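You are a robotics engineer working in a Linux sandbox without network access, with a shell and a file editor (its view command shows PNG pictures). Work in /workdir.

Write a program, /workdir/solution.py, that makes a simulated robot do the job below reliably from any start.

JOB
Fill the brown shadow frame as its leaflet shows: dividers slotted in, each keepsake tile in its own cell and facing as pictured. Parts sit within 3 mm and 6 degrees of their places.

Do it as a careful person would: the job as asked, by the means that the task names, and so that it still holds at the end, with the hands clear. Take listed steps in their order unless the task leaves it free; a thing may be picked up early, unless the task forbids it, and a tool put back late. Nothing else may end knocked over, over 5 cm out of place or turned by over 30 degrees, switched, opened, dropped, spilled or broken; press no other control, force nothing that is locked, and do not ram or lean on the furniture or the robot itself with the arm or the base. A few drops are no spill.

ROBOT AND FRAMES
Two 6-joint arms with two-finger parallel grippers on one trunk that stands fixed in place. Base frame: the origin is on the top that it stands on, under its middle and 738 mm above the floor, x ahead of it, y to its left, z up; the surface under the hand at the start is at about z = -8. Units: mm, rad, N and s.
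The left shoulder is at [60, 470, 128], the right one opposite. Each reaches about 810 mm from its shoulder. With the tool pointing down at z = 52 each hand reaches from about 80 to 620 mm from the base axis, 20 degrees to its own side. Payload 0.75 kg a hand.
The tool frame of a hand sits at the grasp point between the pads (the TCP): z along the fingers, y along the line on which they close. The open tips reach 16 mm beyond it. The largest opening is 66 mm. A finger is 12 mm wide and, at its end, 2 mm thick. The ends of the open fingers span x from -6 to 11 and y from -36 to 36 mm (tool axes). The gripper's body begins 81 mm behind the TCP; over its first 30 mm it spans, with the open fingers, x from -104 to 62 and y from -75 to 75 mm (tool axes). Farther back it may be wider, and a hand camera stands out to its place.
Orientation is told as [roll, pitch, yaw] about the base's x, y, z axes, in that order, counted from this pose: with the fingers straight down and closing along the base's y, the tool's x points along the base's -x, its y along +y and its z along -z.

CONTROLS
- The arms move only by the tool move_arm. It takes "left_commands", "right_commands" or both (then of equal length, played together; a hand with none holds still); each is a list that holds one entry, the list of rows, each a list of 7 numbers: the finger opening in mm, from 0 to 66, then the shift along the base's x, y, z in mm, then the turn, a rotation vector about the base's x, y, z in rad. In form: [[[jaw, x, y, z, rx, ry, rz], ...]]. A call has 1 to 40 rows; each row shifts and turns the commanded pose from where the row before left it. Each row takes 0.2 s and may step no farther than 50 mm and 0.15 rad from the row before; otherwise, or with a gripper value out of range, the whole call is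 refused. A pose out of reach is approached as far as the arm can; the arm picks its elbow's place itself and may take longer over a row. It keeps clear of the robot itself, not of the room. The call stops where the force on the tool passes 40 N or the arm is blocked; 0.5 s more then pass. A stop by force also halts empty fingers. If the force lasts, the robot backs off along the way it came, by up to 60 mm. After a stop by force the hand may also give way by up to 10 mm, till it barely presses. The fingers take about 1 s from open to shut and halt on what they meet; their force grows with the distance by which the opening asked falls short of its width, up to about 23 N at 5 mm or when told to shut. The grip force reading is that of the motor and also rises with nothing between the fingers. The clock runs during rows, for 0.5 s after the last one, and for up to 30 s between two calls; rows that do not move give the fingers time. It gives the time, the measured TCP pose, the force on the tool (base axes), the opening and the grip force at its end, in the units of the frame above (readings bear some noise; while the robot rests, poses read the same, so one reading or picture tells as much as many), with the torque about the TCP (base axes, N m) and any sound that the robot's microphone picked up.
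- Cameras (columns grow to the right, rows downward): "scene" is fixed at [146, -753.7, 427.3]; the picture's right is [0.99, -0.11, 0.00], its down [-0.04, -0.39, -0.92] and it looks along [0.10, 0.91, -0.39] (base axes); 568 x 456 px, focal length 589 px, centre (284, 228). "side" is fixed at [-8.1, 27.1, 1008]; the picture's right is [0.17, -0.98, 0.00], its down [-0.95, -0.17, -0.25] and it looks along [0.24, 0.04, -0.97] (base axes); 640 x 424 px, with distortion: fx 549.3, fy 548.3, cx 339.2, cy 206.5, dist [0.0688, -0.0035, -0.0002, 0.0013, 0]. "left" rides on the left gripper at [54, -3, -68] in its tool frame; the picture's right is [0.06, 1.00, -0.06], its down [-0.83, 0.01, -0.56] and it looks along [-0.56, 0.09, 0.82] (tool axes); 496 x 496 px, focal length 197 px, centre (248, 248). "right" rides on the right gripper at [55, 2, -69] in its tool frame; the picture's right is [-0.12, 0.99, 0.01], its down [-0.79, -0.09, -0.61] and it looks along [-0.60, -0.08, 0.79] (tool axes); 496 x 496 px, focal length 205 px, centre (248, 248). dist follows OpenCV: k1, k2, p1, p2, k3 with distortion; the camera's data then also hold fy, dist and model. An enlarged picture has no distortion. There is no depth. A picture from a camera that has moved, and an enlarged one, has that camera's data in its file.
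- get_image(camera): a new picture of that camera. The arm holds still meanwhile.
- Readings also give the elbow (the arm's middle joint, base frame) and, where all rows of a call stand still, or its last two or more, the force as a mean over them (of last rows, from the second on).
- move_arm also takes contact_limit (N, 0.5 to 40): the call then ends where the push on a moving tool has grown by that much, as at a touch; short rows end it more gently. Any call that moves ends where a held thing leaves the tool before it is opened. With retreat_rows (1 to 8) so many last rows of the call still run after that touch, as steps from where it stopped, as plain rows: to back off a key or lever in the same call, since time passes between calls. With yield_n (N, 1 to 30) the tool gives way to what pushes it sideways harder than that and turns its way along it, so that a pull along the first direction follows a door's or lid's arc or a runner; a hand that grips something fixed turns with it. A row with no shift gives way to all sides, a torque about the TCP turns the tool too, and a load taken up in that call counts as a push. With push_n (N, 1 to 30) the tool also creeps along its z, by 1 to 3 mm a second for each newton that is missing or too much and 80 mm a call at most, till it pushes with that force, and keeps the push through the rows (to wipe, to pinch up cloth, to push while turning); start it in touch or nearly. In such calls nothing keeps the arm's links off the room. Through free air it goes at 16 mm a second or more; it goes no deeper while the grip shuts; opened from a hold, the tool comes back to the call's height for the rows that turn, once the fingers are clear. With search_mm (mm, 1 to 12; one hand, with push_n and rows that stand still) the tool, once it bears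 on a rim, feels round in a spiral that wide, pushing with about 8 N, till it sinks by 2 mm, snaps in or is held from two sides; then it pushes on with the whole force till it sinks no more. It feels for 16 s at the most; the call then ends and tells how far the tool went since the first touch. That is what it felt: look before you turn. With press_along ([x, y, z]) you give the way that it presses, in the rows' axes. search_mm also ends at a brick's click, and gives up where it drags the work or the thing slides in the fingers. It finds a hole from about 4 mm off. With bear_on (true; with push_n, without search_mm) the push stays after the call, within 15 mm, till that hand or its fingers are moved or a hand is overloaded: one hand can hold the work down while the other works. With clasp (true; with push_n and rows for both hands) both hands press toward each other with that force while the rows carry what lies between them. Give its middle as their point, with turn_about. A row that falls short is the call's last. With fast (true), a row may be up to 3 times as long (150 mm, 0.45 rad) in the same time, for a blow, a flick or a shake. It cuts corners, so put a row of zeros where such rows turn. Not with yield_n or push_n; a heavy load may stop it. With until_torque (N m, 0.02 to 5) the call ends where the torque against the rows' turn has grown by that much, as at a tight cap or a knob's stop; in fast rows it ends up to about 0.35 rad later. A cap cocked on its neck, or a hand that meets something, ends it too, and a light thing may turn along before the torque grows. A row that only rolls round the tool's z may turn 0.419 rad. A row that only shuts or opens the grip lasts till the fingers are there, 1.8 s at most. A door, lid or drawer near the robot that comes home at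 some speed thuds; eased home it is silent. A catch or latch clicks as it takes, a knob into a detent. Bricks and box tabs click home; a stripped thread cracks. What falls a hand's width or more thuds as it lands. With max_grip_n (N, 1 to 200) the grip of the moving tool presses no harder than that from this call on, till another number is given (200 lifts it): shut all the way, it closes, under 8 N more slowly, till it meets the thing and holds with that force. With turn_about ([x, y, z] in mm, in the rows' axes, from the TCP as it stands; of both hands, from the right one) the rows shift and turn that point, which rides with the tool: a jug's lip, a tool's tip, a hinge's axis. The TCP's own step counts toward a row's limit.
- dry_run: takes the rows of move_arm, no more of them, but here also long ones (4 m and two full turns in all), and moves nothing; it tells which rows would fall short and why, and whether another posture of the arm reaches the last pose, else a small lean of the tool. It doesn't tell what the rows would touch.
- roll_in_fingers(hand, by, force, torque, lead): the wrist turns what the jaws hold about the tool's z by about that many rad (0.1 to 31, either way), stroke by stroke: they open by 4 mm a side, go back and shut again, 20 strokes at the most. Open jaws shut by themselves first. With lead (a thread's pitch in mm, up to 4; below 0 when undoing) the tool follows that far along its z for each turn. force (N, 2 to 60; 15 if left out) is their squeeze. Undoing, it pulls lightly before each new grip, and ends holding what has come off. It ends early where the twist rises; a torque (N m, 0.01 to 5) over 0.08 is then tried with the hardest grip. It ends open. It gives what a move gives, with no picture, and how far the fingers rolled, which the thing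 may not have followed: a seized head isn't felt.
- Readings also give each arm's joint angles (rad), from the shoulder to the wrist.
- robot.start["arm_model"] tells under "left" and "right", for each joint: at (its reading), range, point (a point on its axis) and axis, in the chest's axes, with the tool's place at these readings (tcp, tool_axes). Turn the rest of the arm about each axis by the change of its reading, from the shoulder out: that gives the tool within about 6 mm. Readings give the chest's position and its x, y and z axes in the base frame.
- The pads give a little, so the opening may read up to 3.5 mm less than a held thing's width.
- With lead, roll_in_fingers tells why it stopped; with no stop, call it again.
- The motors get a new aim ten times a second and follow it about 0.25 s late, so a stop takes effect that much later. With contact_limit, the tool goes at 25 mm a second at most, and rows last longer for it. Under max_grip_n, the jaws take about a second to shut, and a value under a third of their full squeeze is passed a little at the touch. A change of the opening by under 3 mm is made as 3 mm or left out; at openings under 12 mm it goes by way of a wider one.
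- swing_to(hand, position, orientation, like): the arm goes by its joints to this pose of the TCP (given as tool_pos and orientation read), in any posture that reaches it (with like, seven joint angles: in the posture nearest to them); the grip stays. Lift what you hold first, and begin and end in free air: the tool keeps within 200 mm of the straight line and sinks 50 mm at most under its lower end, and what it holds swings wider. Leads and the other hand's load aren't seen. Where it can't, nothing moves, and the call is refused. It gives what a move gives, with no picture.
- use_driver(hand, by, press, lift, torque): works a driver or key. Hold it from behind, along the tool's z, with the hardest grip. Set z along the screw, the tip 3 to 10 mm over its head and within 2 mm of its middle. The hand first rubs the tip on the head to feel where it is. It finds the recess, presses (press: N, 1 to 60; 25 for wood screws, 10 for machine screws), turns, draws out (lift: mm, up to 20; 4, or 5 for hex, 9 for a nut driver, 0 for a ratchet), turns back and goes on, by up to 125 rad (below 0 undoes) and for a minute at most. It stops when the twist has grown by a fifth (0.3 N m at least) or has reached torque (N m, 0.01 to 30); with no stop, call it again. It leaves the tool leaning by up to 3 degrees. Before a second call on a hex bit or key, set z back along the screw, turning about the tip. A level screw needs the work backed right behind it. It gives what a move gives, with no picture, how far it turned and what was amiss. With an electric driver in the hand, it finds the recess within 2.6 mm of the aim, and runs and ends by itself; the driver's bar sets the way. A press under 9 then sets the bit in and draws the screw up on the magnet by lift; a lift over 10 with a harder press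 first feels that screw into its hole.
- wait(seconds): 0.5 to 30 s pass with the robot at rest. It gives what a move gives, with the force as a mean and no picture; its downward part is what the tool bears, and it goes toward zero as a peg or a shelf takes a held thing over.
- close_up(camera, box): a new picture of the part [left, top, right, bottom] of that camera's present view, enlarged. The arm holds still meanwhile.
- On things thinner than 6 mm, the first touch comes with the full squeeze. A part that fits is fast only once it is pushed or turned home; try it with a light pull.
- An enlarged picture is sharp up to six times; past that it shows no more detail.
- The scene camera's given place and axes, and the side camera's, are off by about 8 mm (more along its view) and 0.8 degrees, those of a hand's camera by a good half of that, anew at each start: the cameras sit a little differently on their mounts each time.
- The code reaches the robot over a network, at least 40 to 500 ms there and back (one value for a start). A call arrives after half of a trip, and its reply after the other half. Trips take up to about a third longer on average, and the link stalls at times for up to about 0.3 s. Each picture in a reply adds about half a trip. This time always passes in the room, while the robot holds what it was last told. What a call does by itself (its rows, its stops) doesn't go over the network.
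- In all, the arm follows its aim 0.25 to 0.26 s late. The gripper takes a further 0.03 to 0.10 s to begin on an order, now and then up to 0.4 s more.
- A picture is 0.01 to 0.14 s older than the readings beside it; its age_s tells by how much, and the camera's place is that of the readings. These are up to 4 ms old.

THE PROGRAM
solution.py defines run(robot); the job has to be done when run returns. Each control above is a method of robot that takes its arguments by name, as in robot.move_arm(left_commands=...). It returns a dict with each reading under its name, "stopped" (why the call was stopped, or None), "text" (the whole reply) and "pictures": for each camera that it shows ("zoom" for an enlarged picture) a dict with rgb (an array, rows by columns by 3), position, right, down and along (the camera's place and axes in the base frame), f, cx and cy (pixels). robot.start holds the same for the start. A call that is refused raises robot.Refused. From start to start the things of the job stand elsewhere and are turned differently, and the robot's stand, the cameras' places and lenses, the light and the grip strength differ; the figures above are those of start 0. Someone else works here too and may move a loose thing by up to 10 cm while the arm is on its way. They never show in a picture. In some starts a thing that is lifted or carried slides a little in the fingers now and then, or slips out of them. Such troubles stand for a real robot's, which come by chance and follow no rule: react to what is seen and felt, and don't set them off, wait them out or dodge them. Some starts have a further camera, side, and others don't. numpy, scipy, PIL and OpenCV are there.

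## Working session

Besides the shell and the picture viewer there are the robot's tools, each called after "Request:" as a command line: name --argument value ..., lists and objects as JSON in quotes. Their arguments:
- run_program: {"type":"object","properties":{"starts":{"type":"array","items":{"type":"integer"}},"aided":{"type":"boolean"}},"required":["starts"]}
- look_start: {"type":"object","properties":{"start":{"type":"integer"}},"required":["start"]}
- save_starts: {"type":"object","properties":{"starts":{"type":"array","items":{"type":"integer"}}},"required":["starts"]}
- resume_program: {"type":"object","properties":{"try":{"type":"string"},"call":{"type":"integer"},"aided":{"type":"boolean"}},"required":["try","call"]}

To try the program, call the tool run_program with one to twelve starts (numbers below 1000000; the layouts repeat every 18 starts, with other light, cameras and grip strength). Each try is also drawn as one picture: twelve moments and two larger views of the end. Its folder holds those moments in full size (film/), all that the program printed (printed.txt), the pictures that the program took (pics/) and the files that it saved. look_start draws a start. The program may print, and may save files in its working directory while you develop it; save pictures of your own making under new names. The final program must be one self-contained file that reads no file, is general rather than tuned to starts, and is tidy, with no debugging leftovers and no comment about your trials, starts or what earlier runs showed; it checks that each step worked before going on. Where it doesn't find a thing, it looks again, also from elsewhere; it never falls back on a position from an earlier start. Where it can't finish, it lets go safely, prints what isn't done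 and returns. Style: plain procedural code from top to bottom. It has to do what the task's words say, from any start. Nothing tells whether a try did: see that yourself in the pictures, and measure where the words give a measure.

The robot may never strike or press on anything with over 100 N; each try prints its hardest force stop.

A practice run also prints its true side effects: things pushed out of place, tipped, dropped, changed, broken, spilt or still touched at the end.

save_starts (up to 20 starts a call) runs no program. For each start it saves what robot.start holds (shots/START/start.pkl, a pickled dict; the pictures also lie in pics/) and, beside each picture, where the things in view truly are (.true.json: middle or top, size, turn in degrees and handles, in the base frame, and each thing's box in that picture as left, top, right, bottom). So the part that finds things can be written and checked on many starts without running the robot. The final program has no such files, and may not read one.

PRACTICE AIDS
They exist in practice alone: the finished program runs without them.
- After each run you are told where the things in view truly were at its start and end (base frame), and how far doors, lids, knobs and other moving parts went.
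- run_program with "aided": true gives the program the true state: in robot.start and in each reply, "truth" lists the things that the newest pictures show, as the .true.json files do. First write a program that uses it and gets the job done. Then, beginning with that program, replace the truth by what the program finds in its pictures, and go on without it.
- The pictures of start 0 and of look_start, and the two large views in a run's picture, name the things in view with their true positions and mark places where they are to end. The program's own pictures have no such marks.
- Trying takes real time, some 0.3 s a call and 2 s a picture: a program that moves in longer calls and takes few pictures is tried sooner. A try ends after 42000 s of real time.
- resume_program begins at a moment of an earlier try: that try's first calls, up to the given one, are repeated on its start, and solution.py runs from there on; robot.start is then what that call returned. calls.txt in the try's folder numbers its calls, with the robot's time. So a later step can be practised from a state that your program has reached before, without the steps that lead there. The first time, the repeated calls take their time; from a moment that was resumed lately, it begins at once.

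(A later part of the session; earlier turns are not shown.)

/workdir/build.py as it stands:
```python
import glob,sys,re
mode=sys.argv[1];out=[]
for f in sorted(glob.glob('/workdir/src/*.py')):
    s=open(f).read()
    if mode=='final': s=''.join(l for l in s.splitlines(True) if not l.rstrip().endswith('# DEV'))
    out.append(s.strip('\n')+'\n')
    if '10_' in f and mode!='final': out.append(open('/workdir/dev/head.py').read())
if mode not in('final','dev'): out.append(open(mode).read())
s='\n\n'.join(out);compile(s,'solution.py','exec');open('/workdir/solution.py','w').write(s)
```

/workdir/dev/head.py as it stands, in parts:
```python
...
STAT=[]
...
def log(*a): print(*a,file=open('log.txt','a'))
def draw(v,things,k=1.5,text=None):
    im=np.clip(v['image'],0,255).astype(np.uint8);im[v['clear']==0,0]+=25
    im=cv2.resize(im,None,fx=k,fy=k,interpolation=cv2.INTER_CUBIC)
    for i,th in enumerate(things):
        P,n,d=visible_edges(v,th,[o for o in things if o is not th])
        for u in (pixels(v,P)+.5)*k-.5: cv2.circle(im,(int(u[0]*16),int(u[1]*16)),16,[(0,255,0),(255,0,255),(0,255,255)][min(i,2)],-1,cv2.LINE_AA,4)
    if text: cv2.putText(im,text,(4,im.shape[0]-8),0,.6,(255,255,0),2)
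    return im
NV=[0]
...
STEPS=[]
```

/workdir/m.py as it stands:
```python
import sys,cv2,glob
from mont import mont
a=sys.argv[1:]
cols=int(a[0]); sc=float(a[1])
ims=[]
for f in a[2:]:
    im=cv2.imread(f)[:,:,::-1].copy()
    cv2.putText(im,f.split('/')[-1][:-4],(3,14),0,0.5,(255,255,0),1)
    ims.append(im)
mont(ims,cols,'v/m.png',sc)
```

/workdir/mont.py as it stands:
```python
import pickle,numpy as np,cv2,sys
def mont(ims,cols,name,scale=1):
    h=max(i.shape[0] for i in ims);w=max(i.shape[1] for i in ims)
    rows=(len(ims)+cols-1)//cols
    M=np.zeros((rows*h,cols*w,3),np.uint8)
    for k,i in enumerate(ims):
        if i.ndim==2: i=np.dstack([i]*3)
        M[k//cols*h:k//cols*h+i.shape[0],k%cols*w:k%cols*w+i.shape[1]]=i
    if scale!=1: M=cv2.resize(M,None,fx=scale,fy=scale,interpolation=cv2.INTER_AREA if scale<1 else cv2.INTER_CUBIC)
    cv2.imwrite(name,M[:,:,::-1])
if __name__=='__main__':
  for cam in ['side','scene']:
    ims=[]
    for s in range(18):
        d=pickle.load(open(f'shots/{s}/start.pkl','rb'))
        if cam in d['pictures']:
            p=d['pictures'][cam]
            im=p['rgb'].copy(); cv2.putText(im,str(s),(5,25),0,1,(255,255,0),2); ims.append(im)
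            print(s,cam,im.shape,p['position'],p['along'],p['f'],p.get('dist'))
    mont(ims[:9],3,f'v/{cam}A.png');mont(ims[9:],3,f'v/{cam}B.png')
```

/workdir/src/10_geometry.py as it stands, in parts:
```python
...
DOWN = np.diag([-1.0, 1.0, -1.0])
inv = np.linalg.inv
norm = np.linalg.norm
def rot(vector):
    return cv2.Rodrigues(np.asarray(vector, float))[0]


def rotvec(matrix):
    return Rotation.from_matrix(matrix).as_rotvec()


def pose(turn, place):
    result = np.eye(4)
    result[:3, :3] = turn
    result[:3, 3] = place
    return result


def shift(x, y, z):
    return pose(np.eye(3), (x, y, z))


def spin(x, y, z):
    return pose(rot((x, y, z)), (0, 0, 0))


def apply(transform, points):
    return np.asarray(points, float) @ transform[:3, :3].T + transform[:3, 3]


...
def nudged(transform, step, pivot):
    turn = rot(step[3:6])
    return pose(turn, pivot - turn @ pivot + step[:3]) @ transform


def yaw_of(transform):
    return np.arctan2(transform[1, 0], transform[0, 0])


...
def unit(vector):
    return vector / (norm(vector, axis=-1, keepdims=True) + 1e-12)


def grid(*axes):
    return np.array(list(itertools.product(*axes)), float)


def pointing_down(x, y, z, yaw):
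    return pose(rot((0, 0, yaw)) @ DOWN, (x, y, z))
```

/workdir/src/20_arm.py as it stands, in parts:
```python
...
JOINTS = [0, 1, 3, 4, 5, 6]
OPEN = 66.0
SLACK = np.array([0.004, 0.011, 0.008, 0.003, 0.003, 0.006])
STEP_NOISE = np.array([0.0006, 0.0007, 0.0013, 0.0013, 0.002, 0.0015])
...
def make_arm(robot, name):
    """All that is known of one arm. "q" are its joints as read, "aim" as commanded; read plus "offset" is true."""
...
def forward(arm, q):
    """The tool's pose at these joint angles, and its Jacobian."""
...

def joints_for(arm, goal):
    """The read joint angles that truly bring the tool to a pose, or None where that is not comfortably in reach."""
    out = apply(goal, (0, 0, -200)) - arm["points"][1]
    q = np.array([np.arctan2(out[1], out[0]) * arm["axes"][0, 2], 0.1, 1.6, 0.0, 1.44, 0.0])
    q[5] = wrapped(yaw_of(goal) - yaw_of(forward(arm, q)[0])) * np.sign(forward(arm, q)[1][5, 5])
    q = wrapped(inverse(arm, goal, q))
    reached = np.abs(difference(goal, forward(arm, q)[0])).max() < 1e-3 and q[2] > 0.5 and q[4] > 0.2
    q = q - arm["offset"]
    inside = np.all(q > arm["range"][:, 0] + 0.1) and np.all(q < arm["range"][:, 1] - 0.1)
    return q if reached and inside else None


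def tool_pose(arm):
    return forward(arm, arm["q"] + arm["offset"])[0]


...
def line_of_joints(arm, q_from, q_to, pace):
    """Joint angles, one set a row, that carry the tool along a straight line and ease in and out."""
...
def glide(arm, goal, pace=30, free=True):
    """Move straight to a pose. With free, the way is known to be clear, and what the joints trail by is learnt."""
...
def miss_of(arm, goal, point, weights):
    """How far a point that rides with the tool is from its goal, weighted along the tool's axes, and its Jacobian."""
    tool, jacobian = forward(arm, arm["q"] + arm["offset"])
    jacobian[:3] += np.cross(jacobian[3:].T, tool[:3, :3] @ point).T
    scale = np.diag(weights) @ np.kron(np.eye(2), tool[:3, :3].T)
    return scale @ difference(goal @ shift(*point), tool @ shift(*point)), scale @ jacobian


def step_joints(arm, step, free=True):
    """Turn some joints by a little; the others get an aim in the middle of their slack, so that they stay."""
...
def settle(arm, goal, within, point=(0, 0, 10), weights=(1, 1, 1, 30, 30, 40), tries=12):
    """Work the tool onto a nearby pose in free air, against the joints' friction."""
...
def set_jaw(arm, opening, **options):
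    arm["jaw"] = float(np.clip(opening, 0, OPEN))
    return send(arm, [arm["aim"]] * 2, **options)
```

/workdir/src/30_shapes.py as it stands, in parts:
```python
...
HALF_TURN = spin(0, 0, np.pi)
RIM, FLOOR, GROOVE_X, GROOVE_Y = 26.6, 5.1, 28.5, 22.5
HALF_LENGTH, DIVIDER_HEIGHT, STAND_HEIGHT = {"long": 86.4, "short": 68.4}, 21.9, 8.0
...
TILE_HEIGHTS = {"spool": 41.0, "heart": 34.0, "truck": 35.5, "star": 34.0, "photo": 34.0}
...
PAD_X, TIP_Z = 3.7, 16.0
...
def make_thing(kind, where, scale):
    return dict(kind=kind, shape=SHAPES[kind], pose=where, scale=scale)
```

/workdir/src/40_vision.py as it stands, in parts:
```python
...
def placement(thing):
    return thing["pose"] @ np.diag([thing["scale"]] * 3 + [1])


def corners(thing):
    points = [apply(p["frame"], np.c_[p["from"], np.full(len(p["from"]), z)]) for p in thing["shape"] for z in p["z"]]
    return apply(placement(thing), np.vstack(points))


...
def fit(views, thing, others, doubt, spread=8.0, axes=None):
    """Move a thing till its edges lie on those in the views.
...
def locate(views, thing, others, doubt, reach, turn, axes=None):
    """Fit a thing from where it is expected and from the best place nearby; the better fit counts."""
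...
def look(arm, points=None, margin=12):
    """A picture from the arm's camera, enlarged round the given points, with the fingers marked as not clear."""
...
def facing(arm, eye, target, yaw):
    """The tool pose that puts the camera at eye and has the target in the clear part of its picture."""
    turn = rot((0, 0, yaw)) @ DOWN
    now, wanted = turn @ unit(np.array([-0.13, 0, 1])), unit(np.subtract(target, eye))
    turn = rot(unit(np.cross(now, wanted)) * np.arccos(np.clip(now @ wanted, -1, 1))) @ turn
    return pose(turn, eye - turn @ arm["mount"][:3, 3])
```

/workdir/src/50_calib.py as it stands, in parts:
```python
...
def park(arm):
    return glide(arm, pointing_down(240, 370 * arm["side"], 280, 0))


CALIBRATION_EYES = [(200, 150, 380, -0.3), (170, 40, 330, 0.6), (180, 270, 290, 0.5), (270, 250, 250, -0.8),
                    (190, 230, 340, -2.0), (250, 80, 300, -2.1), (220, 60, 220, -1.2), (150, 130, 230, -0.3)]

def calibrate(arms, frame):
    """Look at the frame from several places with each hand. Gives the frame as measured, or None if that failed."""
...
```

View /workdir/v/m.png

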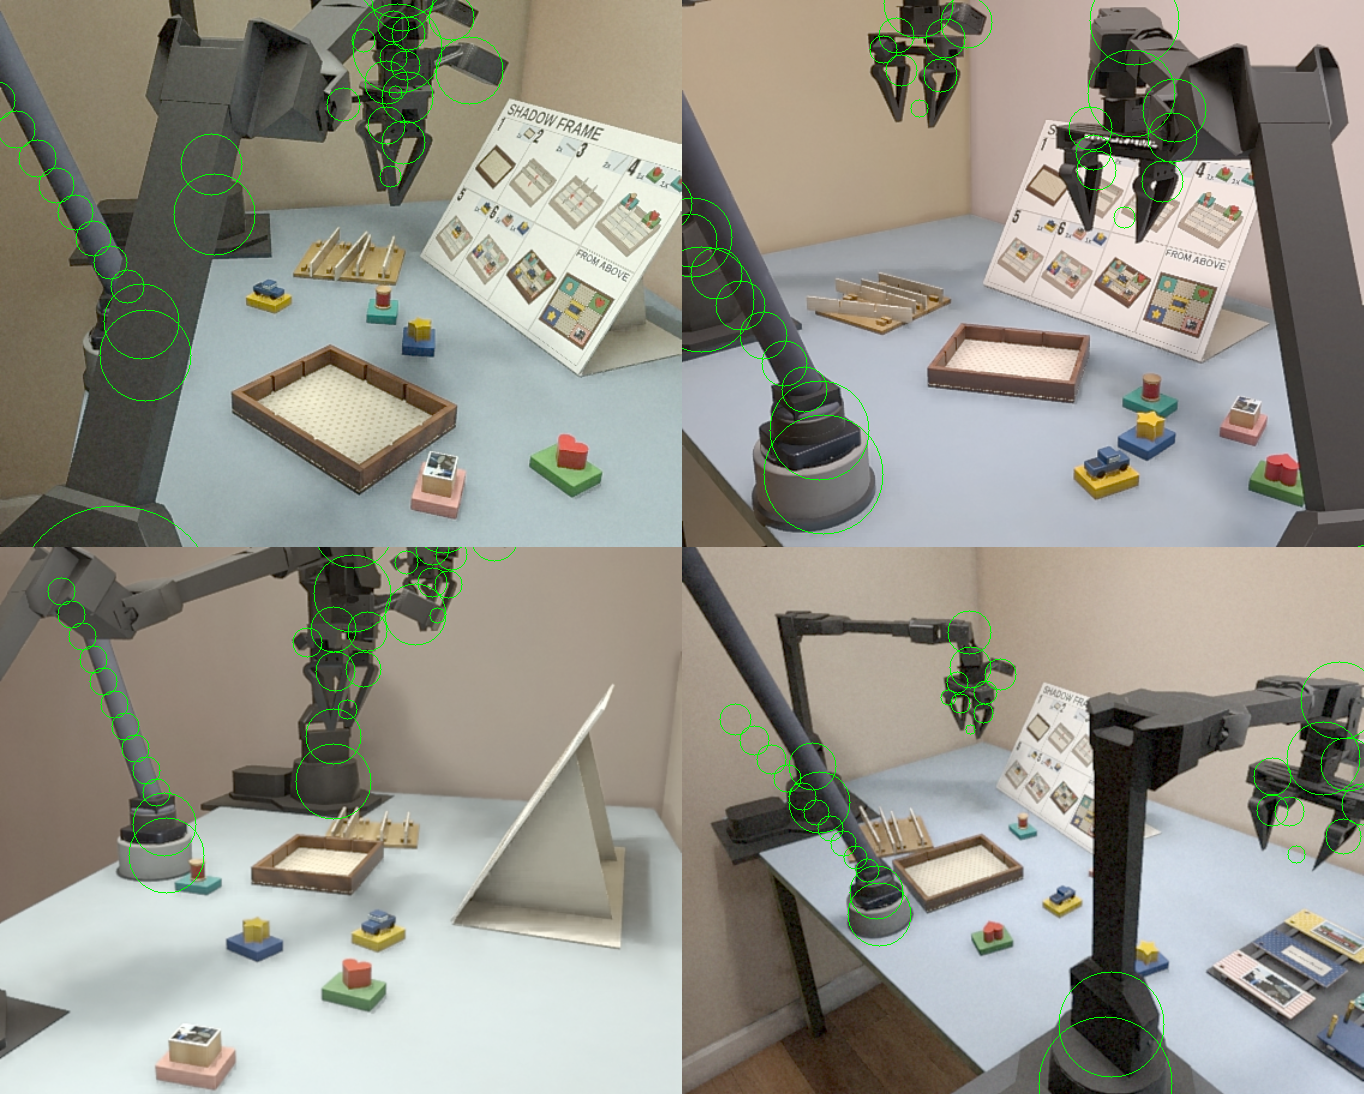

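```bash
cd /workdir && python3 - <<'E'
s=open('src/20_arm.py').read()
s=s.replace('''    q = q - arm["offset"]
    inside = np.all(q > arm["range"][:, 0] + 0.1) and np.all(q < arm["range"][:, 1] - 0.1)
    return q if reached and inside else None
''','''    q = q - arm["offset"]
    inside = np.all(q > arm["range"][:, 0] + 0.1) and np.all(q < arm["range"][:, 1] - 0.1)
    return q if reached and inside and elbow_room(arm, q) > 0 else None
''').replace('''def joints_for(arm, goal):''','''def elbow_room(arm, q):
    """How far the elbow stays from the outer side of the left arm's base plate, where the wall may begin."""
    return WALL_Y - arm["points"][0, 1] - (25 - 300 * np.sin(q[1])) * np.sin(q[0]) - 25 * abs(np.cos(q[0]))


def joints_for(arm, goal):''').replace('OPEN = 66.0\n','OPEN, WALL_Y = 66.0, 582.0\n')
open('src/20_arm.py','w').write(s)
E
cat > dev/w3.py <<'E'
exec(open('/workdir/dev/load.py').read())
class R: start=pickle.load(open('shots/2/start.pkl','rb'))
a=make_arm(R,'left')
print(elbow_room(a,[.572,-.623]))
WALL_Y=1582
def er(T):
    q=joints_for(a,T);return None if q is None else (round(elbow_room(a,q)-1000),q)
print('park',er(pointing_down(240,370,280,0)),er(pointing_down(300,380,260,0)))
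for x,y,z,yaw in CALIBRATION_EYES:
    print((x,y,z),[ (er(facing(a,np.array([min(x,F[0]+30),y,z]),F,yaw)) or [None])[0] for F in((329,18,0),(170,111,0),(232,-112,0),(309,76,0),(173,32,0))])
for ex,tx in((200,240),(130,50),(270,430)): print(er(facing(a,np.array([ex,190.,385]),(tx,200,0),0)))
for s in range(18):
    d=pickle.load(open(f'shots/{s}/start.pkl','rb'));print(round(elbow_room(a,d['left_joint angles'])-1000),end=' ')
E
python3 dev/w3.py; cat dev/k0.py | head -40
```

```text
-17.300324731895433
park (10, array([ 0.51, -0.49,  1.86,  0.  ,  1.77,  0.51])) (45, array([ 0.36, -0.33,  1.81,  0.  ,  1.67,  0.36]))
(200, 150, 380) [70, 113, 58, 87, 93]
(170, 40, 330) [119, 169, 88, 144, 137]
(180, 270, 290) [-25, 7, 13, -29, 13]
(270, 250, 250) [40, 31, 54, 47, 24]
(190, 230, 340) [-24, 14, -39, -9, -6]
(250, 80, 300) [168, 207, 127, 194, 172]
(220, 60, 220) [190, 253, 142, 225, 211]
(150, 130, 230) [43, 100, 27, 66, 68]
(72, array([ 0.96, -0.02,  1.3 ,  0.01,  1.9 ,  0.96]))
(51, array([ 1.04, -0.1 ,  1.47,  0.3 ,  1.95,  1.13]))
(90, array([ 0.89,  0.06,  1.17, -0.22,  1.76,  0.83]))
68 97 139 57 99 66 53 72 167 64 80 144 127 75 84 81 63 139 import numpy as np, cv2, pickle
from scipy.spatial.transform import Rotation as Rot
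DOWN=np.diag([-1.,1.,-1.])
def rot(v): return Rot.from_rotvec(v).as_matrix()
def rotvec(R): return Rot.from_matrix(R).as_rotvec()
def pose(R=np.eye(3),p=(0,0,0)):
    T=np.eye(4);T[:3,:3]=R;T[:3,3]=p;return T
inv=np.linalg.inv
def read_pose(r,h): return pose(Rot.from_euler('xyz',r[h+'_orientation']).as_matrix()@DOWN,r[h+'_tool_pos'])
def cam_pose(p): return pose(Rot.from_matrix(np.c_[p['right'],p['down'],p['along']]).as_matrix(),p['position'])
def app(T,P): return np.asarray(P,float)@T[:3,:3].T+T[:3,3]
def proj(p,X): return np.stack([p['cx']+p['f']*X[...,0]/X[...,2],p['cy']+p['f']*X[...,1]/X[...,2]],-1)
J=[0,1,3,4,5,6]
def fk(m,q,all=False):
    T=pose(p=(0,0,128.));ax=[]
    for i,j in enumerate(J):
        a=np.array(m['axis'][j]);a/=np.linalg.norm(a);c=np.array(m['point'][j])
        ax.append((app(T,c),T[:3,:3]@a))
        R=rot(a*(q[i]-m['at'][j]));T=T@pose(R,c-R@c)
    T=T@pose(Rot.from_matrix(np.array(m['tool_axes']).T).as_matrix(),m['tcp'])
    return (T,ax) if all else T
class Arm:
    def __init__(s,robot):
        s.robot=robot;s.r=robot.start;s.cmd={h:read_pose(s.r,h) for h in('left','right')};s.jaw={'left':66,'right':66}
    def rows(s,h,Ts,**k):
        rows=[];c=s.cmd[h]
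        for T in Ts:
            rows.append([float(s.jaw[h])]+[float(x) for x in np.r_[T[:3,3]-c[:3,3],rotvec(T[:3,:3]@c[:3,:3].T)]]);c=T
        for i in range(0,len(rows),40):
            s.r=s.robot.move_arm(**{h+'_commands':[rows[i:i+40]]},**k)
            if s.r['stopped']:
                print('stopped',s.r['stopped']);s.cmd[h]=read_pose(s.r,h);return s.r
        s.cmd[h]=c
        return s.r
    def go(s,h,T,step=30,**k):
        c=s.cmd[h];d=T[:3,3]-c[:3,3];w=rotvec(T[:3,:3]@c[:3,:3].T)
        n=int(max(np.linalg.norm(d)/step,np.linalg.norm(w)/0.13))+1
        return s.rows(h,[pose(rot(w*t)@c[:3,:3],c[:3,3]+d*t) for t in np.arange(1,n+1)/n]+[T],**k)
    def zoom(s,h,P,margin=20):
        p=s.robot.start['pictures'][h]
```

```bash
cd /workdir && python3 - <<'E'
s=open('src/50_calib.py').read()
s=s.replace('(180, 270, 290, 0.5)','(190, 215, 270, 0.5)').replace('(190, 230, 340, -2.0)','(200, 165, 320, -2.0)').replace('pointing_down(240, 370 * arm["side"], 280, 0)','pointing_down(300, 370 * arm["side"], 275, 0)')
open('src/50_calib.py','w').write(s)
E
cat > src/60_moves.py <<'E'
# ---------------------------------------------------------------- moving clear of things

HAND = np.array([(3, 0, 4, 12), (0, 45, -45, 22), (0, -45, -45, 22), (0, 55, -90, 25), (0, -55, -90, 25), (54, 0, -75, 18),
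                 (-75, 0, -108, 35), (0, 0, -130, 45), (0, 0, -200, 45)])
STANDS = np.array([(0, 0, 10, 55), (0, 0, 60, 42)] + [(-10 - 0.42 * h, 0, 100 + h, 24 + 0.2 * h) for h in range(0, 420, 30)]
                  + [(60, y, z, r) for y in (-470, 470) for z, r in ((30, 72), (120, 55))])


def clearance(world, tool):
    """How far the hand, as a set of balls, stays from the robot's own stands and from the leaflet."""
    points = apply(tool, HAND[:, :3])
    gaps = (norm(points[:, None] - STANDS[:, :3], axis=2) - STANDS[:, 3]).min(1)
    if world.get("leaflet"):
        local = apply(inv(world["leaflet"]["pose"]), points)
        outside = np.c_[np.abs(local[:, :2]) - SHEET * world["leaflet"]["scale"], local[:, 2]]
        gaps = np.minimum(gaps, norm(np.maximum(outside, 0), axis=1))
    return (gaps - HAND[:, 3]).min()


def raised(arm, tool, height):
    """The pose at that height or above, moved out from the shoulder or in toward it as far as the arm needs."""
    outward = unit((tool[:3, 3] - arm["points"][1]) * (1, 1, 0))
    for out in (0, 20, -20, 40, -40, 60, 90, 120):
        goal = shift(*(out * outward + (0, 0, max(0, height - tool[2, 3])))) @ tool
        if joints_for(arm, goal) is not None:
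            return goal
    return tool


def route_room(world, arm, route):
    joints = [arm["q"]] + [joints_for(arm, goal) for goal in route]
    if any(q is None for q in joints):
        return -np.inf
    line = [q for a, b in zip(joints, joints[1:]) for q in line_of_joints(arm, a, b, 25)]
    return min(min(clearance(world, forward(arm, q + arm["offset"])[0]), elbow_room(arm, q) + 12) for q in line)


def travel(world, arm, goal):
    """Rise above the things on the table, go across, by a detour if need be, and come down to the goal."""
    now, height = tool_pose(arm), world["table"] + 105
    up = [raised(arm, now, height)] if now[2, 3] < height - 10 else []
    down = [raised(arm, goal, height)] if goal[2, 3] < height - 10 else []
    detours = [[pointing_down(x, y * arm["side"], z, 0)] for x, y, z in ((210, 170, height), (230, 200, 250))]
    for detour in [[]] + detours:
        route = up + detour + down + [goal]
        if route_room(world, arm, route) > 3:
            return all(glide(arm, stop) for stop in route)
    return False
E
cat > dev/t_common.py <<'E'
KN={'long divider':'long','short divider':'short','thread spool tile':'spool','heart tile':'heart','toy truck tile':'truck','star tile':'star','photo block tile':'photo','divider stand':'stand'}
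def truth_world(robot):
    arms={n:make_arm(robot,n) for n in('left','right')}
    F=[t for t in robot.start['truth'] if t['name']=='shadow frame'][0]
    for a in arms.values(): park(a)
    fr=calibrate(arms,make_thing('frame',pose(rot((0,0,np.radians(F['yaw']))),F['centre'][:2]+[-5]),1.))
    world=dict(arms=arms,frame=fr,table=fr['pose'][2,3],scale=fr['scale'],things=[])
    for t in robot.start['truth']:
        if t['name'] in KN:
            k=KN[t['name']]
            world['things'].append(make_thing(k,pose(rot((0,0,np.radians(t['yaw']))),t['centre'][:2]+[world['table']+(k in HALF_LENGTH)*8*fr['scale']]),fr['scale']))
    return world
def d6(a,b=np.eye(4)):
    d=inv(b)@a;return np.r_[d[:3,3],np.degrees(rotvec(d[:3,:3]))]
def save(name,v,things,k=1.5): cv2.imwrite(name+'.jpg',draw(v,things,k,name)[:,:,::-1])
E
cat > dev/t_e1.py <<'E'
exec(open('/workdir/dev/t_common.py').read())
def run(robot):
    w=truth_world(robot);a=w['arms']['left'];b=w['arms']['right'];k=w['scale']
    part=[t for t in w['things'] if t['kind']=='long'][0];others=[t for t in w['things'] if t is not part]
    seat=shift(0,GROOVE_Y*k,FLOOR*k)
    G=shift(0,0,DIVIDER_HEIGHT*k-14+TIP_Z)@pose(DOWN,(0,0,0))@shift(18-PAD_X,0,0)
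    q=joints_for(a,part['pose']@G)
    if q is None or abs(q[5])>1.57: part['pose']=part['pose']@HALF_TURN
    q=joints_for(a,w['frame']['pose']@seat@G)
    if q is None or abs(q[5])>1.57: seat=seat@HALF_TURN
    c=w['frame']['pose'][:3,3]
    print(travel(w,b,facing(b,c+(-20,-270,160),c,-1.57)))
    a['jaw']=14
    print(travel(w,a,shift(0,0,90)@part['pose']@G))
    v=look(a,corners(part));part=locate([v],part,others,(5,5,1,.02,.01,.1),8,.05);save('a1',v,[part]+others);print('far',part['score'],part['count'])
    glide(a,shift(0,0,26)@part['pose']@G);settle(a,shift(0,0,26)@part['pose']@G,1.2)
    v=look(a,corners(part));p2=fit([v],part,others,(2,2,1,.02,.01,.02));save('a2',v,[p2]+others);print('near',p2['score'],d6(p2['pose'],part['pose']));part=p2
    glide(a,part['pose']@G,10);print('down',d6(tool_pose(a),part['pose']@G));settle(a,part['pose']@G,.8)
    grip=inv(tool_pose(a))@part['pose']
    set_jaw(a,0);print('shut',a['opening'],d6(tool_pose(a),part['pose']@G));set_jaw(a,0);print(a['opening'])
    glide(a,shift(0,0,40)@tool_pose(a),10)
    def near(): return apply(tool_pose(a),grid((0,85),(-25,25),(5,25)))
    v=look(a,near());part=fit([v],dict(part,pose=tool_pose(a)@grip),others,(2,1,1,.05,.02,.03),axes=tool_pose(a)@shift(PAD_X,0,12));save('a3',v,[part]+others)
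    print('held',part['score'],part['spread'],d6(part['pose'],tool_pose(a)@grip));grip=inv(tool_pose(a))@part['pose']
    over=lambda h:shift(0,0,(RIM-FLOOR)*k+h)@w['frame']['pose']@seat@inv(grip)
    print(travel(w,a,over(30)))
    def sight(tag):
        nonlocal grip,part
        v=look(a,apply(tool_pose(a),grid((0,85),(-70,70),(25,))));v2=look(a,near())
        part=fit([v2],dict(part,pose=tool_pose(a)@grip),[w['frame']],(2,1,1,.05,.02,.03),axes=tool_pose(a)@shift(PAD_X,0,12));grip=inv(tool_pose(a))@part['pose']
        w['frame']=f=locate([v,v2],w['frame'],[part],(3,3,1,.004,.004,.02),5,.02);save(tag+'a',v,[part,f])
        u=look(b,corners(f));f2=locate([u],f,[part],(3,3,3,.01,.01,.02),5,.02);u['pose']=f['pose']@inv(f2['pose'])@u['pose']
        p2=fit([u,v2],part,[f],(2,2,2,.05,.05,.05));save(tag+'b',u,[p2,f])
        print(tag,round(f['score'],2),round(part['score'],2),d6(part['pose'],f['pose']@seat),'stereo',round(p2['score'],2),d6(p2['pose'],f['pose']@seat),f['pose'][:3,3],a['force'])
    sight('s0')
    glide(a,over(8),10);settle(a,over(3),1.);sight('s1')
    print(settle(a,over(1.2),.45,grip[:3,3],(1,1,.5,10,40,86),30),STAT[-1]);sight('s2')
    for i in range(6):
        J=forward(a,a['q']+a['offset'])[1]
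        st=np.zeros(6);st[1]=-2/J[2,1]
        if i>1: st=np.linalg.solve(J,[0,0,-5,0,0,0])
        step_joints(a,st,False);sight(f's{3+i}')
    set_jaw(a,12);glide(a,shift(0,0,60)@tool_pose(a),10)
    pickle.dump((STEPS,STAT),open('steps.pkl','wb'))
E
python3 build.py dev/t_e1.py
```

```text
(no output)
```

Request:
run_program --starts '[9,1]' --aided true

```text
start 9: the program ran to its end; ended at 171 s after 103 calls; force stops 0; side effects: none; picture: runs/010_start9/film.png
truly, at the start (base frame, mm): shadow frame middle [217.0, 81.0, 11.0], turned -86.0 degrees; long divider middle [172.0, 261.0, 16.0], turned -76.0 degrees; short divider middle [244.0, 279.0, 16.0], turned 104.0 degrees; long divider middle [192.0, 265.0, 16.0], turned -77.0 degrees; short divider middle [280.0, 288.0, 16.0], turned 104.0 degrees; toy truck tile middle [369.0, -119.0, 15.0], turned 70.0 degrees; thread spool tile middle [100.0, -49.0, 18.0], turned 0.0 degrees; heart tile middle [388.0, -245.0, 14.0], turned -5.0 degrees; star tile middle [256.0, -189.0, 14.0], turned 161.0 degrees; photo block tile middle [318.0, -397.0, 14.0], turned 6.0 degrees; frame leaflet middle [520.0, 153.0, 124.0], turned -90.0 degrees; divider stand middle [226.0, 274.0, 6.0], turned -76.0 degrees
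truly, at the end (base frame, mm): shadow frame middle [217.0, 82.0, 11.0], turned -86.0 degrees; long divider middle [237.0, 84.0, 24.0], turned -86.0 degrees; short divider middle [243.0, 279.0, 16.0], turned 105.0 degrees; long divider middle [191.0, 265.0, 16.0], turned -77.0 degrees; short divider middle [279.0, 288.0, 16.0], turned 105.0 degrees; toy truck tile middle [369.0, -119.0, 15.0], turned 70.0 degrees; thread spool tile middle [100.0, -49.0, 18.0], turned 0.0 degrees; heart tile middle [388.0, -245.0, 14.0], turned -5.0 degrees; star tile middle [256.0, -189.0, 14.0], turned 161.0 degrees; photo block tile middle [318.0, -397.0, 14.0], turned 6.0 degrees; divider stand middle [225.0, 274.0, 6.0], turned -75.0 degrees; frame leaflet middle [520.0, 153.0, 124.0], turned -90.0 degrees
True
False
far 0.639344262295082 183
near 0.8405797101449275 [-1.76 -0.57 -0.33  0.19 -0.19  0.12]
down [-0.33  1.06 -1.39 -0.14 -0.4   0.04]
shut 2.0 [ 0.46 -0.3   0.75  0.1  -0.02 -0.42]
2.0
held 0.7380952380952381 [0.23 0.44 0.98 0.04 0.02 0.  ] [ 0.29 -0.02  0.05  0.74  0.13  0.24]
True
s0 0.95 0.48 [ 2.36 -0.45 50.86 -2.17  1.57  0.38] stereo 0.4 [ 2.66 -0.51 51.82 -2.1   0.22  0.32] [218.79  81.07  -3.04] [-0.2  0.1  0.4]
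s1 0.9 0.44 [-0.2   0.04 23.16 -0.46  1.15  0.1 ] stereo 0.34 [-0.15 -0.32 22.7  -0.88 -0.45 -0.18] [218.93  81.14  -2.68] [ 0.3 -1.   0.6]
True (0.45, 7, np.float64(0.41966829240346093))
s2 0.88 0.53 [ 0.09 -0.88 21.53 -0.06  1.15  0.05] stereo 0.37 [ 0.33 -1.54 21.49 -0.95 -1.71 -0.35] [219.32  81.58  -2.6 ] [ 0.  -2.  -0.3]
s3 0.88 0.54 [-0.18 -1.25 21.17 -0.    1.49 -0.14] stereo 0.39 [ 0.11 -2.24 21.18 -1.85 -1.39 -0.47] [219.13  81.63  -2.45] [ 0.8 -0.1  2.8]
s4 0.88 0.56 [-0.5  -1.18 20.92 -0.11  1.83 -0.13] stereo 0.4 [-0.21 -2.23 20.71 -1.91 -1.38 -0.51] [219.04  81.63  -2.44] [ 0.8 -0.4  0.9]
s5 0.88 0.56 [-0.54 -1.15 17.38 -0.3   1.66 -0.14] stereo 0.39 [-0.21 -2.46 17.32 -2.28 -2.13 -0.69] [219.15  81.96  -2.82] [-0.4 -1.   5.1]
s6 0.86 0.6 [-0.21 -1.24 13.31 -0.05  1.35 -0.49] stereo 0.42 [ 0.17 -1.23 13.38 -0.49 -3.47 -0.36] [218.94  82.05  -2.95] [-0.3 -0.2  2.9]
s7 0.85 0.68 [ 0.34 -1.25 10.48  0.17  0.75 -0.62] stereo 0.42 [ 0.75 -0.73 11.09  0.42 -5.   -0.26] [219.11  82.17  -2.69] [-0.9  0.3  4.2]
s8 0.85 0.73 [ 0.86 -1.2   8.29  0.22  0.17 -0.64] stereo 0.4 [ 1.53 -1.9  11.09 -0.96 -7.01 -0.94] [218.96  82.12  -2.79] [-0.6 -0.3  5.2]

start 1: the program ran to its end; ended at 178 s after 107 calls; force stops 0; side effects: none; picture: runs/010_start1/film.png
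truly, at the start (base frame, mm): shadow frame middle [194.0, 36.0, 14.0], turned 14.0 degrees; long divider middle [177.0, 243.0, 19.0], turned -57.0 degrees; short divider middle [250.0, 290.0, 20.0], turned 123.0 degrees; long divider middle [213.0, 266.0, 19.0], turned -57.0 degrees; short divider middle [286.0, 313.0, 20.0], turned 136.0 degrees; toy truck tile middle [322.0, -186.0, 18.0], turned 9.0 degrees; thread spool tile middle [354.0, -294.0, 21.0], turned 73.0 degrees; heart tile middle [247.0, -330.0, 17.0], turned -117.0 degrees; star tile middle [411.0, -23.0, 17.0], turned -47.0 degrees; photo block tile middle [504.0, -176.0, 17.0], turned -15.0 degrees; divider stand middle [231.0, 278.0, 8.0], turned -57.0 degrees; frame leaflet middle [547.0, 76.0, 123.0], turned -77.0 degrees
truly, at the end (base frame, mm): shadow frame middle [193.0, 37.0, 14.0], turned 14.0 degrees; long divider middle [187.0, 60.0, 16.0], turned 14.0 degrees; short divider middle [249.0, 290.0, 20.0], turned 123.0 degrees; long divider middle [213.0, 266.0, 20.0], turned -57.0 degrees; short divider middle [285.0, 313.0, 20.0], turned 136.0 degrees; toy truck tile middle [322.0, -186.0, 18.0], turned 9.0 degrees; thread spool tile middle [354.0, -294.0, 21.0], turned 73.0 degrees; heart tile middle [247.0, -330.0, 17.0], turned -117.0 degrees; star tile middle [411.0, -23.0, 17.0], turned -47.0 degrees; photo block tile middle [504.0, -176.0, 17.0], turned -15.0 degrees; divider stand middle [231.0, 278.0, 8.0], turned -57.0 degrees; frame leaflet middle [547.0, 76.0, 123.0], turned -77.0 degrees; pink album page middle [375.0, -518.0, 18.0], turned -94.0 degrees
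True
False
far 0.972972972972973 37
near 0.8629032258064516 [-3.04  0.38 -0.37  0.01 -0.18  0.48]
down [ 1.3   0.31 -0.14  0.12 -0.21  0.24]
shut 2.4 [-0.44 -0.62  0.05  0.23 -0.65 -0.07]
2.4
held 0.782608695652174 [0.62 0.19 0.84 0.02 0.01 0.  ] [-0.68  0.24 -0.08  0.06 -0.01  0.08]
True
s0 0.93 0.7 [ 3.82 -2.04 54.22  0.37 -1.33 -0.38] stereo 0.5 [ 4.33 -2.2  55.06 -0.1  -1.12 -0.38] [192.06  34.27  -1.61] [ 0.  -0.4  1.1]
s1 0.99 0.65 [-0.18  0.35 26.66  0.55  0.09  0.03] stereo 0.66 [ 0.53 -0.37 27.08 -1.39  0.29  0.1 ] [192.03  34.2   -1.66] [ 0.4 -0.8 -0.8]
True (0.45, 4, np.float64(0.2887747788431708))
s2 0.98 0.6 [-0.28  0.17 24.8   0.7   0.2  -0.05] stereo 0.68 [ 0.61 -0.5  25.12 -1.12  0.19  0.03] [191.96  34.17  -1.47] [-1.   2.2  0.4]
s3 0.98 0.56 [-0.89  1.44 23.36  1.11  0.5  -0.01] stereo 0.66 [ 0.18  1.23 23.71  0.35  0.32  0.11] [192.03  34.14  -1.44] [-0.7  0.5  0.9]
s4 0.99 0.56 [-1.15  1.97 22.83  1.27  0.58 -0.07] stereo 0.63 [ 0.03  1.64 23.02  0.31  0.36 -0.01] [192.15  34.15  -1.56] [-0.5  1.7  0.9]
s5 1.0 0.58 [-1.43  0.5  19.7   0.57  0.61  0.03] stereo 0.6 [-0.22 -0.15 19.57 -1.2   0.28  0.1 ] [191.99  34.28  -1.49] [ 1.1 -0.2  0.1]
s6 1.0 0.58 [-1.42  0.56 14.39  0.93  0.63  0.02] stereo 0.63 [-0.31  0.19 14.59 -0.14  0.3   0.08] [192.12  34.95  -1.51] [ 0.4 -1.2  0.2]
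s7 1.0 0.61 [-1.31  0.6   9.31  0.6   0.67  0.08] stereo 0.57 [-0.2   0.45  9.59  0.24  0.27  0.08] [191.84  34.7   -1.24] [0.4 0.  0.5]
s8 0.96 0.28 [-1.43  2.34  5.77 11.11  0.76 -2.49] stereo 0.4 [-0.14  2.34  7.4  10.77 -1.05 -2.34] [191.98  34.64  -1.32] [-0.4 -0.4  0.1]
```

```bash
cd /workdir && python3 m.py 3 0.62 runs/010_start1/{a2,a3,s2a,s2b,s7b,s8b}.jpg
```

```text
(no output)
```

View /workdir/v/m.png

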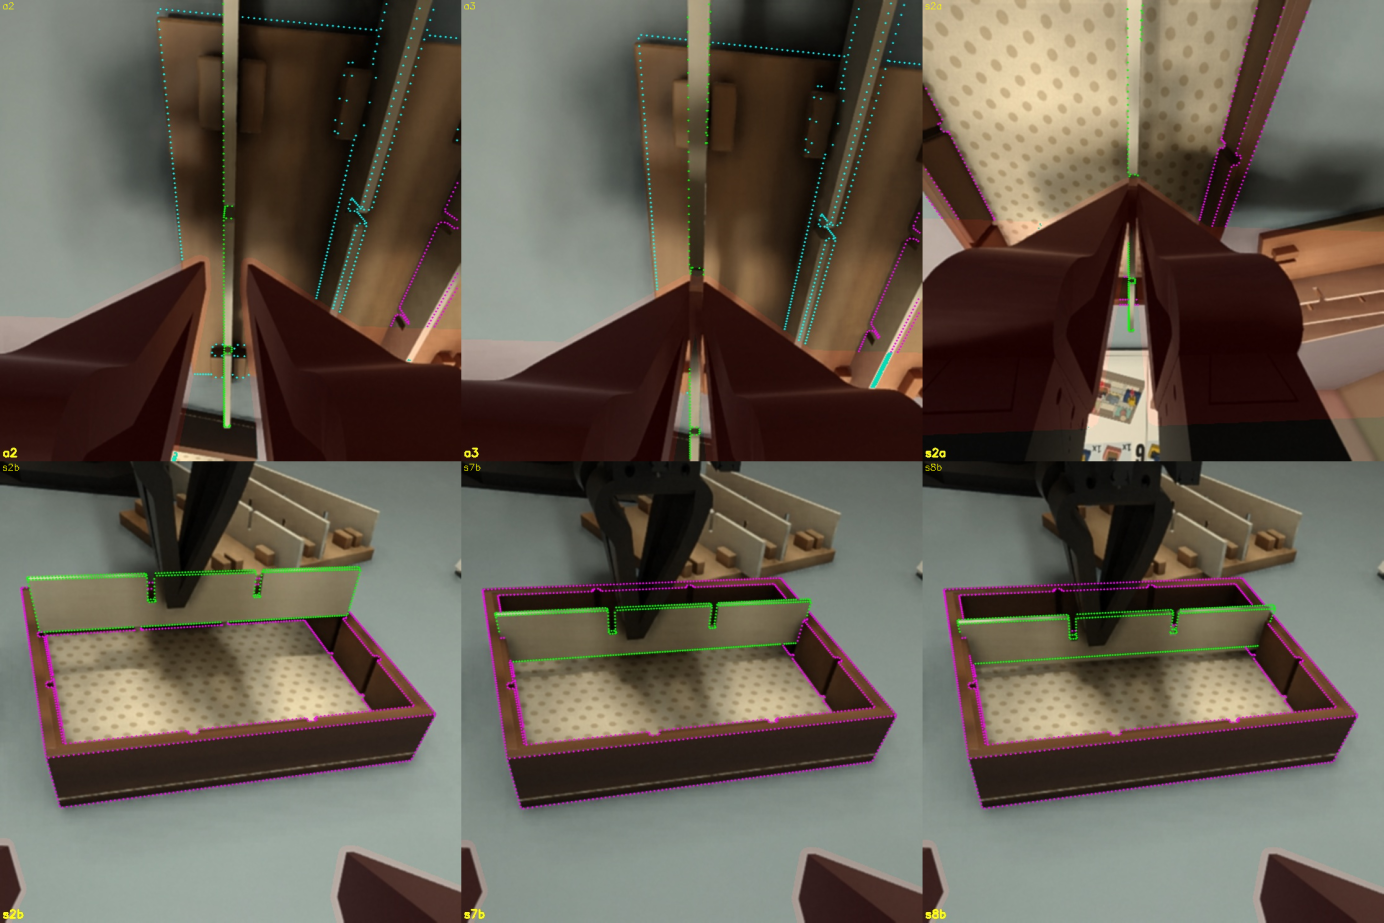

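```bash
cd /workdir && cat > src/70_grips.py <<'E'
# ---------------------------------------------------------------- choosing a grip

GRIP_DEPTH, HOVER = 13.0, 30.0
QUARTER = np.pi / 2
STAR_POINTS = QUARTER + np.arange(5) * 0.4 * np.pi
# Where each part can be pinched: x, y, the direction in which the fingers close, the width there, and a cost.
PINCHES = {"long": [(x, 0, QUARTER, 3, abs(x) / 25) for x in (0, -15, 15, -40, 40)],
           "short": [(x, 0, QUARTER, 3, abs(x) / 20) for x in (0, -7, 7, -42, 42)],
           "spool": [(0, 0, angle, 22, abs(np.sin(2 * angle)) / 3) for angle in np.arange(4) * np.pi / 4],
           "heart": [(0, 5.8, 0, 30.7, 0), (0, 0.5, QUARTER, 26, 1.5)],
           "star": [(2.6 * np.cos(angle), 2.6 * np.sin(angle) - 1.45, angle, 28, 0) for angle in STAR_POINTS],
           "photo": [(0, 0, 0, 33.7, 0), (0, 0, QUARTER, 25.7, 0)],
           "truck": [(-1, 0, QUARTER, 17.3, 0)]}


def others_of(world, *left_out):
    return [thing for thing in world["things"] if not any(thing is other for other in left_out)]


def pinch_pose(place, closing, tilt):
    """The tool pose with the fingertips at a place, leaning about the level line along which they close."""
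    return shift(*place) @ spin(0, 0, closing - QUARTER) @ spin(0, tilt, 0) @ pose(DOWN, 0) @ shift(-PAD_X, 0, -TIP_Z)


def finger_room(things, tool, opening):
    """How far the fingers stay from the edges of these things."""
    edges = [apply(inv(tool) @ placement(thing), part["edges"][:, :3]) for thing in things for part in thing["shape"]]
    x, y, z = np.vstack(edges).T
    back = TIP_Z - z
    gaps = [x - PAD_X - 5 - 0.195 * back, PAD_X - 5 - 0.365 * back - x, np.abs(y) - opening / 2 - 1.7 - 0.44 * back, 2 - 3 * back]
    return np.max(gaps, axis=0).min()


def pose_cost(world, arm, part, tool, opening):
    """How awkward it is to grip or let go of a part with the tool there; infinite where that can't be done."""
    above = shift(0, 0, HOVER) @ tool
    room = min(clearance(world, tool), clearance(world, above))
    q = joints_for(arm, tool) if room > 6 else None
    if q is None or joints_for(arm, shift(0, 0, 8) @ above) is None:
        return np.inf
    tight = [(5 - finger_room(others_of(world, part), tool, opening)) / 2, (25 - room) / 12, (0.9 - q[2]) / 0.2,
             (0.8 - q[4]) / 0.3, (abs(q[5]) - 1.8) / 0.7]
    return np.sum(np.maximum(tight, 0) ** 2) + 0.1 * abs(q[5])


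def grip_options(world, part, arms):
    """The ways in which these arms can grip an upright part, best first."""
    options, scale = [], part["scale"]
    height = TILE_HEIGHTS.get(part["kind"], DIVIDER_HEIGHT) * scale - GRIP_DEPTH
    choices = itertools.product(arms, PINCHES[part["kind"]], (0, np.pi), (0, -0.25, 0.25, -0.5, 0.5))
    for arm, (x, y, closing, width, cost), flip, tilt in choices:
        grip = pinch_pose((x * scale, y * scale, height), closing + flip, tilt)
        opening = width * scale + (10 if part["kind"] in HALF_LENGTH else 16)
        cost += 4 * abs(tilt) + pose_cost(world, arm, part, part["pose"] @ grip, opening)
        if np.isfinite(cost):
            options.append(dict(arm=arm, part=part, grip=grip, width=width * scale, opening=opening, cost=cost))
    return sorted(options, key=lambda option: option["cost"])


def best_move(world, options, places):
    """Of these grips and these places for the part, the pair that suits best, or None."""
    best, least = None, np.inf
    for option, place in itertools.product(options, places):
        if option["cost"] < least:
            cost = option["cost"] + pose_cost(world, option["arm"], option["part"], place @ option["grip"], option["width"])
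            if cost < least:
                best, least = dict(option, place=place, cost=cost), cost
    return best
E
cat > src/75_handling.py <<'E'
# ---------------------------------------------------------------- picking and inserting

ON_TABLE = (4, 4, 1.5, 0.006, 0.006, 0.06)


def partner(world, arm):
    return world["arms"]["right" if arm["name"] == "left" else "left"]


def hand_gap(tool, other):
    apart = norm(apply(tool, HAND[:, :3])[:, None] - apply(other, HAND[:, :3]), axis=2)
    return (apart - HAND[:, 3:] - HAND[:, 3]).min()


def watch(world, helper, place, tools):
    """Bring the free hand to where it sees a part in its place from the side, well away from the working hand."""
    target, options = place[:3, 3], []
    for bearing, far, high in grid(helper["side"] * QUARTER + np.linspace(-1.2, 1.2, 9), (200, 240, 290), (150, 190)):
        goal = facing(helper, target + (far * np.cos(bearing), far * np.sin(bearing), high), target, bearing)
        goal2 = facing(helper, target + (far * np.cos(bearing), far * np.sin(bearing), high), target, bearing + np.pi)
        for goal in (goal, goal2):
            lowest = (apply(goal, HAND[:, :3])[:, 2] - HAND[:, 3]).min() - world["table"]
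            if min(hand_gap(goal, tool) for tool in tools) > 45 and clearance(world, goal) > 25 and lowest > 65:
                options.append((np.cos(bearing - yaw_of(place)) ** 4 + far / 200, goal))
    goals = [goal for _, goal in sorted(options, key=lambda option: option[0]) if joints_for(helper, goal) is not None]
    return any(travel(world, helper, goal) for goal in goals[:8])


def pick(world, move):
    """Grip a part. Tells whether the fingers hold it."""
    arm, part, grip = move["arm"], move["part"], move["grip"]
    arm["jaw"] = move["opening"]
    if not travel(world, arm, shift(0, 0, HOVER) @ part["pose"] @ grip):
        return False
    view = look(arm, corners(part))
    found = locate([view], part, others_of(world, part), (2, 2, 1, 0.006, 0.006, 0.03), 4, 0.02)
    log("hover", view["n"], found["score"], found["count"], d6(found["pose"], part["pose"]))  # DEV
    part.update(found)
    settle(arm, shift(0, 0, GRIP_DEPTH + 5) @ part["pose"] @ grip, 1.5)
    glide(arm, shift(0, 0, 2) @ part["pose"] @ grip, 8)
    settle(arm, part["pose"] @ grip, 1.0, tries=5)
    part["held"] = inv(tool_pose(arm)) @ part["pose"]
    set_jaw(arm, 0)
    log("shut", arm["opening"], move["width"], d6(tool_pose(arm), part["pose"] @ grip))  # DEV
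    return True


def sight(world, arm, part, helper):
    frame, tool = world["frame"], tool_pose(arm)
    part["pose"] = tool @ part["held"]
    views = [look(arm, apply(tool, grid((-5, 85), (-55, 55), (25,)))), look(helper, np.vstack([corners(frame), corners(part)]), 6)]
    own = locate(views[:1], frame, others_of(world, frame), (2, 2, 1, 0.004, 0.004, 0.02), 4, 0.02)
    move_frame(world, own["pose"])
    seen = locate(views[1:], frame, others_of(world, frame), (3, 3, 3, 0.01, 0.01, 0.02), 6, 0.02)
    views[1]["pose"] = frame["pose"] @ inv(seen["pose"]) @ views[1]["pose"]
    part.update(fit(views, part, others_of(world, part), (2, 0.5, 2, 0.01, 0.05, 0.01), axes=tool @ shift(PAD_X, 0, 10)))
    part["held"] = inv(tool) @ part["pose"]
    for view in views: save(f"s{view['n']:03d}", view, [part] + others_of(world, part))  # DEV
    log("  sight", views[0]["n"], np.array([own["score"], seen["score"], part["score"]]), "at", d6(part["pose"], frame["pose"] @ part["seat"]), "held", d6(part["held"] @ part["grip"]), frame["pose"][:2, 3], arm["force"])  # DEV


def move_frame(world, where):
    for thing in world["things"]:
        if thing.get("seated"):
            thing["pose"] = where @ inv(world["frame"]["pose"]) @ thing["pose"]
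    world["frame"]["pose"] = where


def feet(part):
    points = corners(dict(part, pose=np.eye(4)))
    return points[points[:, 2] < 0.1]


def insert(world, arm, part):
    frame, helper = world["frame"], partner(world, arm)
    rim = (RIM - FLOOR) * part["scale"]

    def over(height, dither=np.zeros(6)):
        return frame["pose"] @ part["seat"] @ nudged(shift(0, 0, height), dither, np.zeros(3)) @ inv(part["held"])

    def misses():
        return apply(inv(frame["pose"] @ part["seat"]) @ tool_pose(arm) @ part["held"], feet(part)) - feet(part)

    if not travel(world, arm, over(rim + 12)):
        return False
    radius = np.abs(feet(part)).max()
    for height, within in ((5, 1.5), (1.5, 0.6), (1.5, 0.6)):
        sight(world, arm, part, helper)
        if np.abs(misses()[:, :2]).max() < 0.6 and misses()[:, 2].max() < rim + 3:
            break
        settle(arm, over(rim + height), within, part["held"][:3, 3], (1, 1, 0.6, 20, radius / 2, radius), 15)
        log("  settled", STAT[-1])  # DEV
    stalls, random = 0, np.random.default_rng(0)
    for n in range(30):
        top = misses()[:, 2].max()
        if top < 2.5:
            return True
        dither = random.normal(size=6) * (1, 1, 0, 0, 0, 1 / radius) * min(0.7, 0.25 * stalls)
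        miss, jacobian = miss_of(arm, over(max(top - (3.5 if top > rim - 2 else 5), 0), dither), (0, 0, 0), np.ones(6))
        step_joints(arm, np.linalg.solve(jacobian, miss), False)
        sight(world, arm, part, helper)
        stalls = stalls + 1 if misses()[:, 2].max() > top - 1 else 0
        if stalls > 8:
            break
    return False
E
cat >> dev/head.py <<'E'
def d6(a,b=np.eye(4)):
    d=inv(b)@a;return np.r_[d[:3,3],np.degrees(rotvec(d[:3,:3]))]
def save(name,v,things,k=1.5): cv2.imwrite(name+'.jpg',draw(v,things,k,name)[:,:,::-1])
E
sed -i '/^def d6/,$d' dev/t_common.py
cat > dev/t_e2.py <<'E'
exec(open('/workdir/dev/t_common.py').read())
def run(robot):
    w=truth_world(robot);k=w['scale'];fr=w['frame'];w['things'].append(fr);arms=list(w['arms'].values())
    jobs=[('long',shift(0,s*GROOVE_Y*k,FLOOR*k)) for s in(-1,1)]+[('short',shift(s*GROOVE_X*k,0,FLOOR*k)@spin(0,0,QUARTER)) for s in(-1,1)]
    jobs+=[(n,shift(57.1*k*i,45.1*k*j,FLOOR*k)) for n,i,j in(('spool',-1,1),('heart',1,1),('truck',0,0),('star',-1,-1),('photo',1,-1))]
    for t in w['things'][:-1]:
        a=arms[int(t['pose'][1,3]<0)];c=t['pose'][:3,3]
        eye=np.array([np.clip(c[0]-50,170,300),a['side']*np.clip(abs(c[1]),170,200 if a['side']>0 else 300),270])
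        travel(w,a,facing(a,eye,c,0));v=look(a,corners(t));t.update(locate([v],t,others_of(w,t),ON_TABLE,8,.05));log(t['kind'],t['score'])
    for kind,seat in jobs:
        parts=[t for t in w['things'] if t['kind']==kind and not t.get('seated')]
        if not parts: continue
        opts=sorted([o for p in parts for o in grip_options(w,p,arms)],key=lambda o:o['cost'])
        m=best_move(w,opts,[fr['pose']@seat]+([fr['pose']@seat@HALF_TURN] if kind in('long','short','spool') else []))
        if not m: print(kind,'no move');continue
        a,p=m['arm'],m['part'];p['seat']=inv(fr['pose'])@m['place'];p['grip']=m['grip']
        log('==',kind,a['name'],m['cost'],d6(m['grip']@pose(DOWN,0)))
        if w.get('last')!=a['name']: park(a)
        w['last']=a['name'];partner(w,a)['jaw']=OPEN
        ok=watch(w,partner(w,a),m['place'],[shift(0,0,h)@T@m['grip'] for h in(0,70) for T in(m['place'],p['pose'])])
        if not pick(w,m): print('no pick');continue
        glide(a,shift(0,0,HOVER)@tool_pose(a),10);n=NV[0]
        print(kind,a['name'],ok,insert(w,a,p),(NV[0]-n)//2);p['seated']=True
        set_jaw(a,m['width']+10);glide(a,shift(0,0,HOVER)@tool_pose(a),10)
    for a in arms: travel(w,a,pointing_down(300,370*a['side'],275,0))
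    pickle.dump((STEPS,STAT),open('steps.pkl','wb'))
E
python3 build.py dev/t_e2.py
```

```text
(no output)
```

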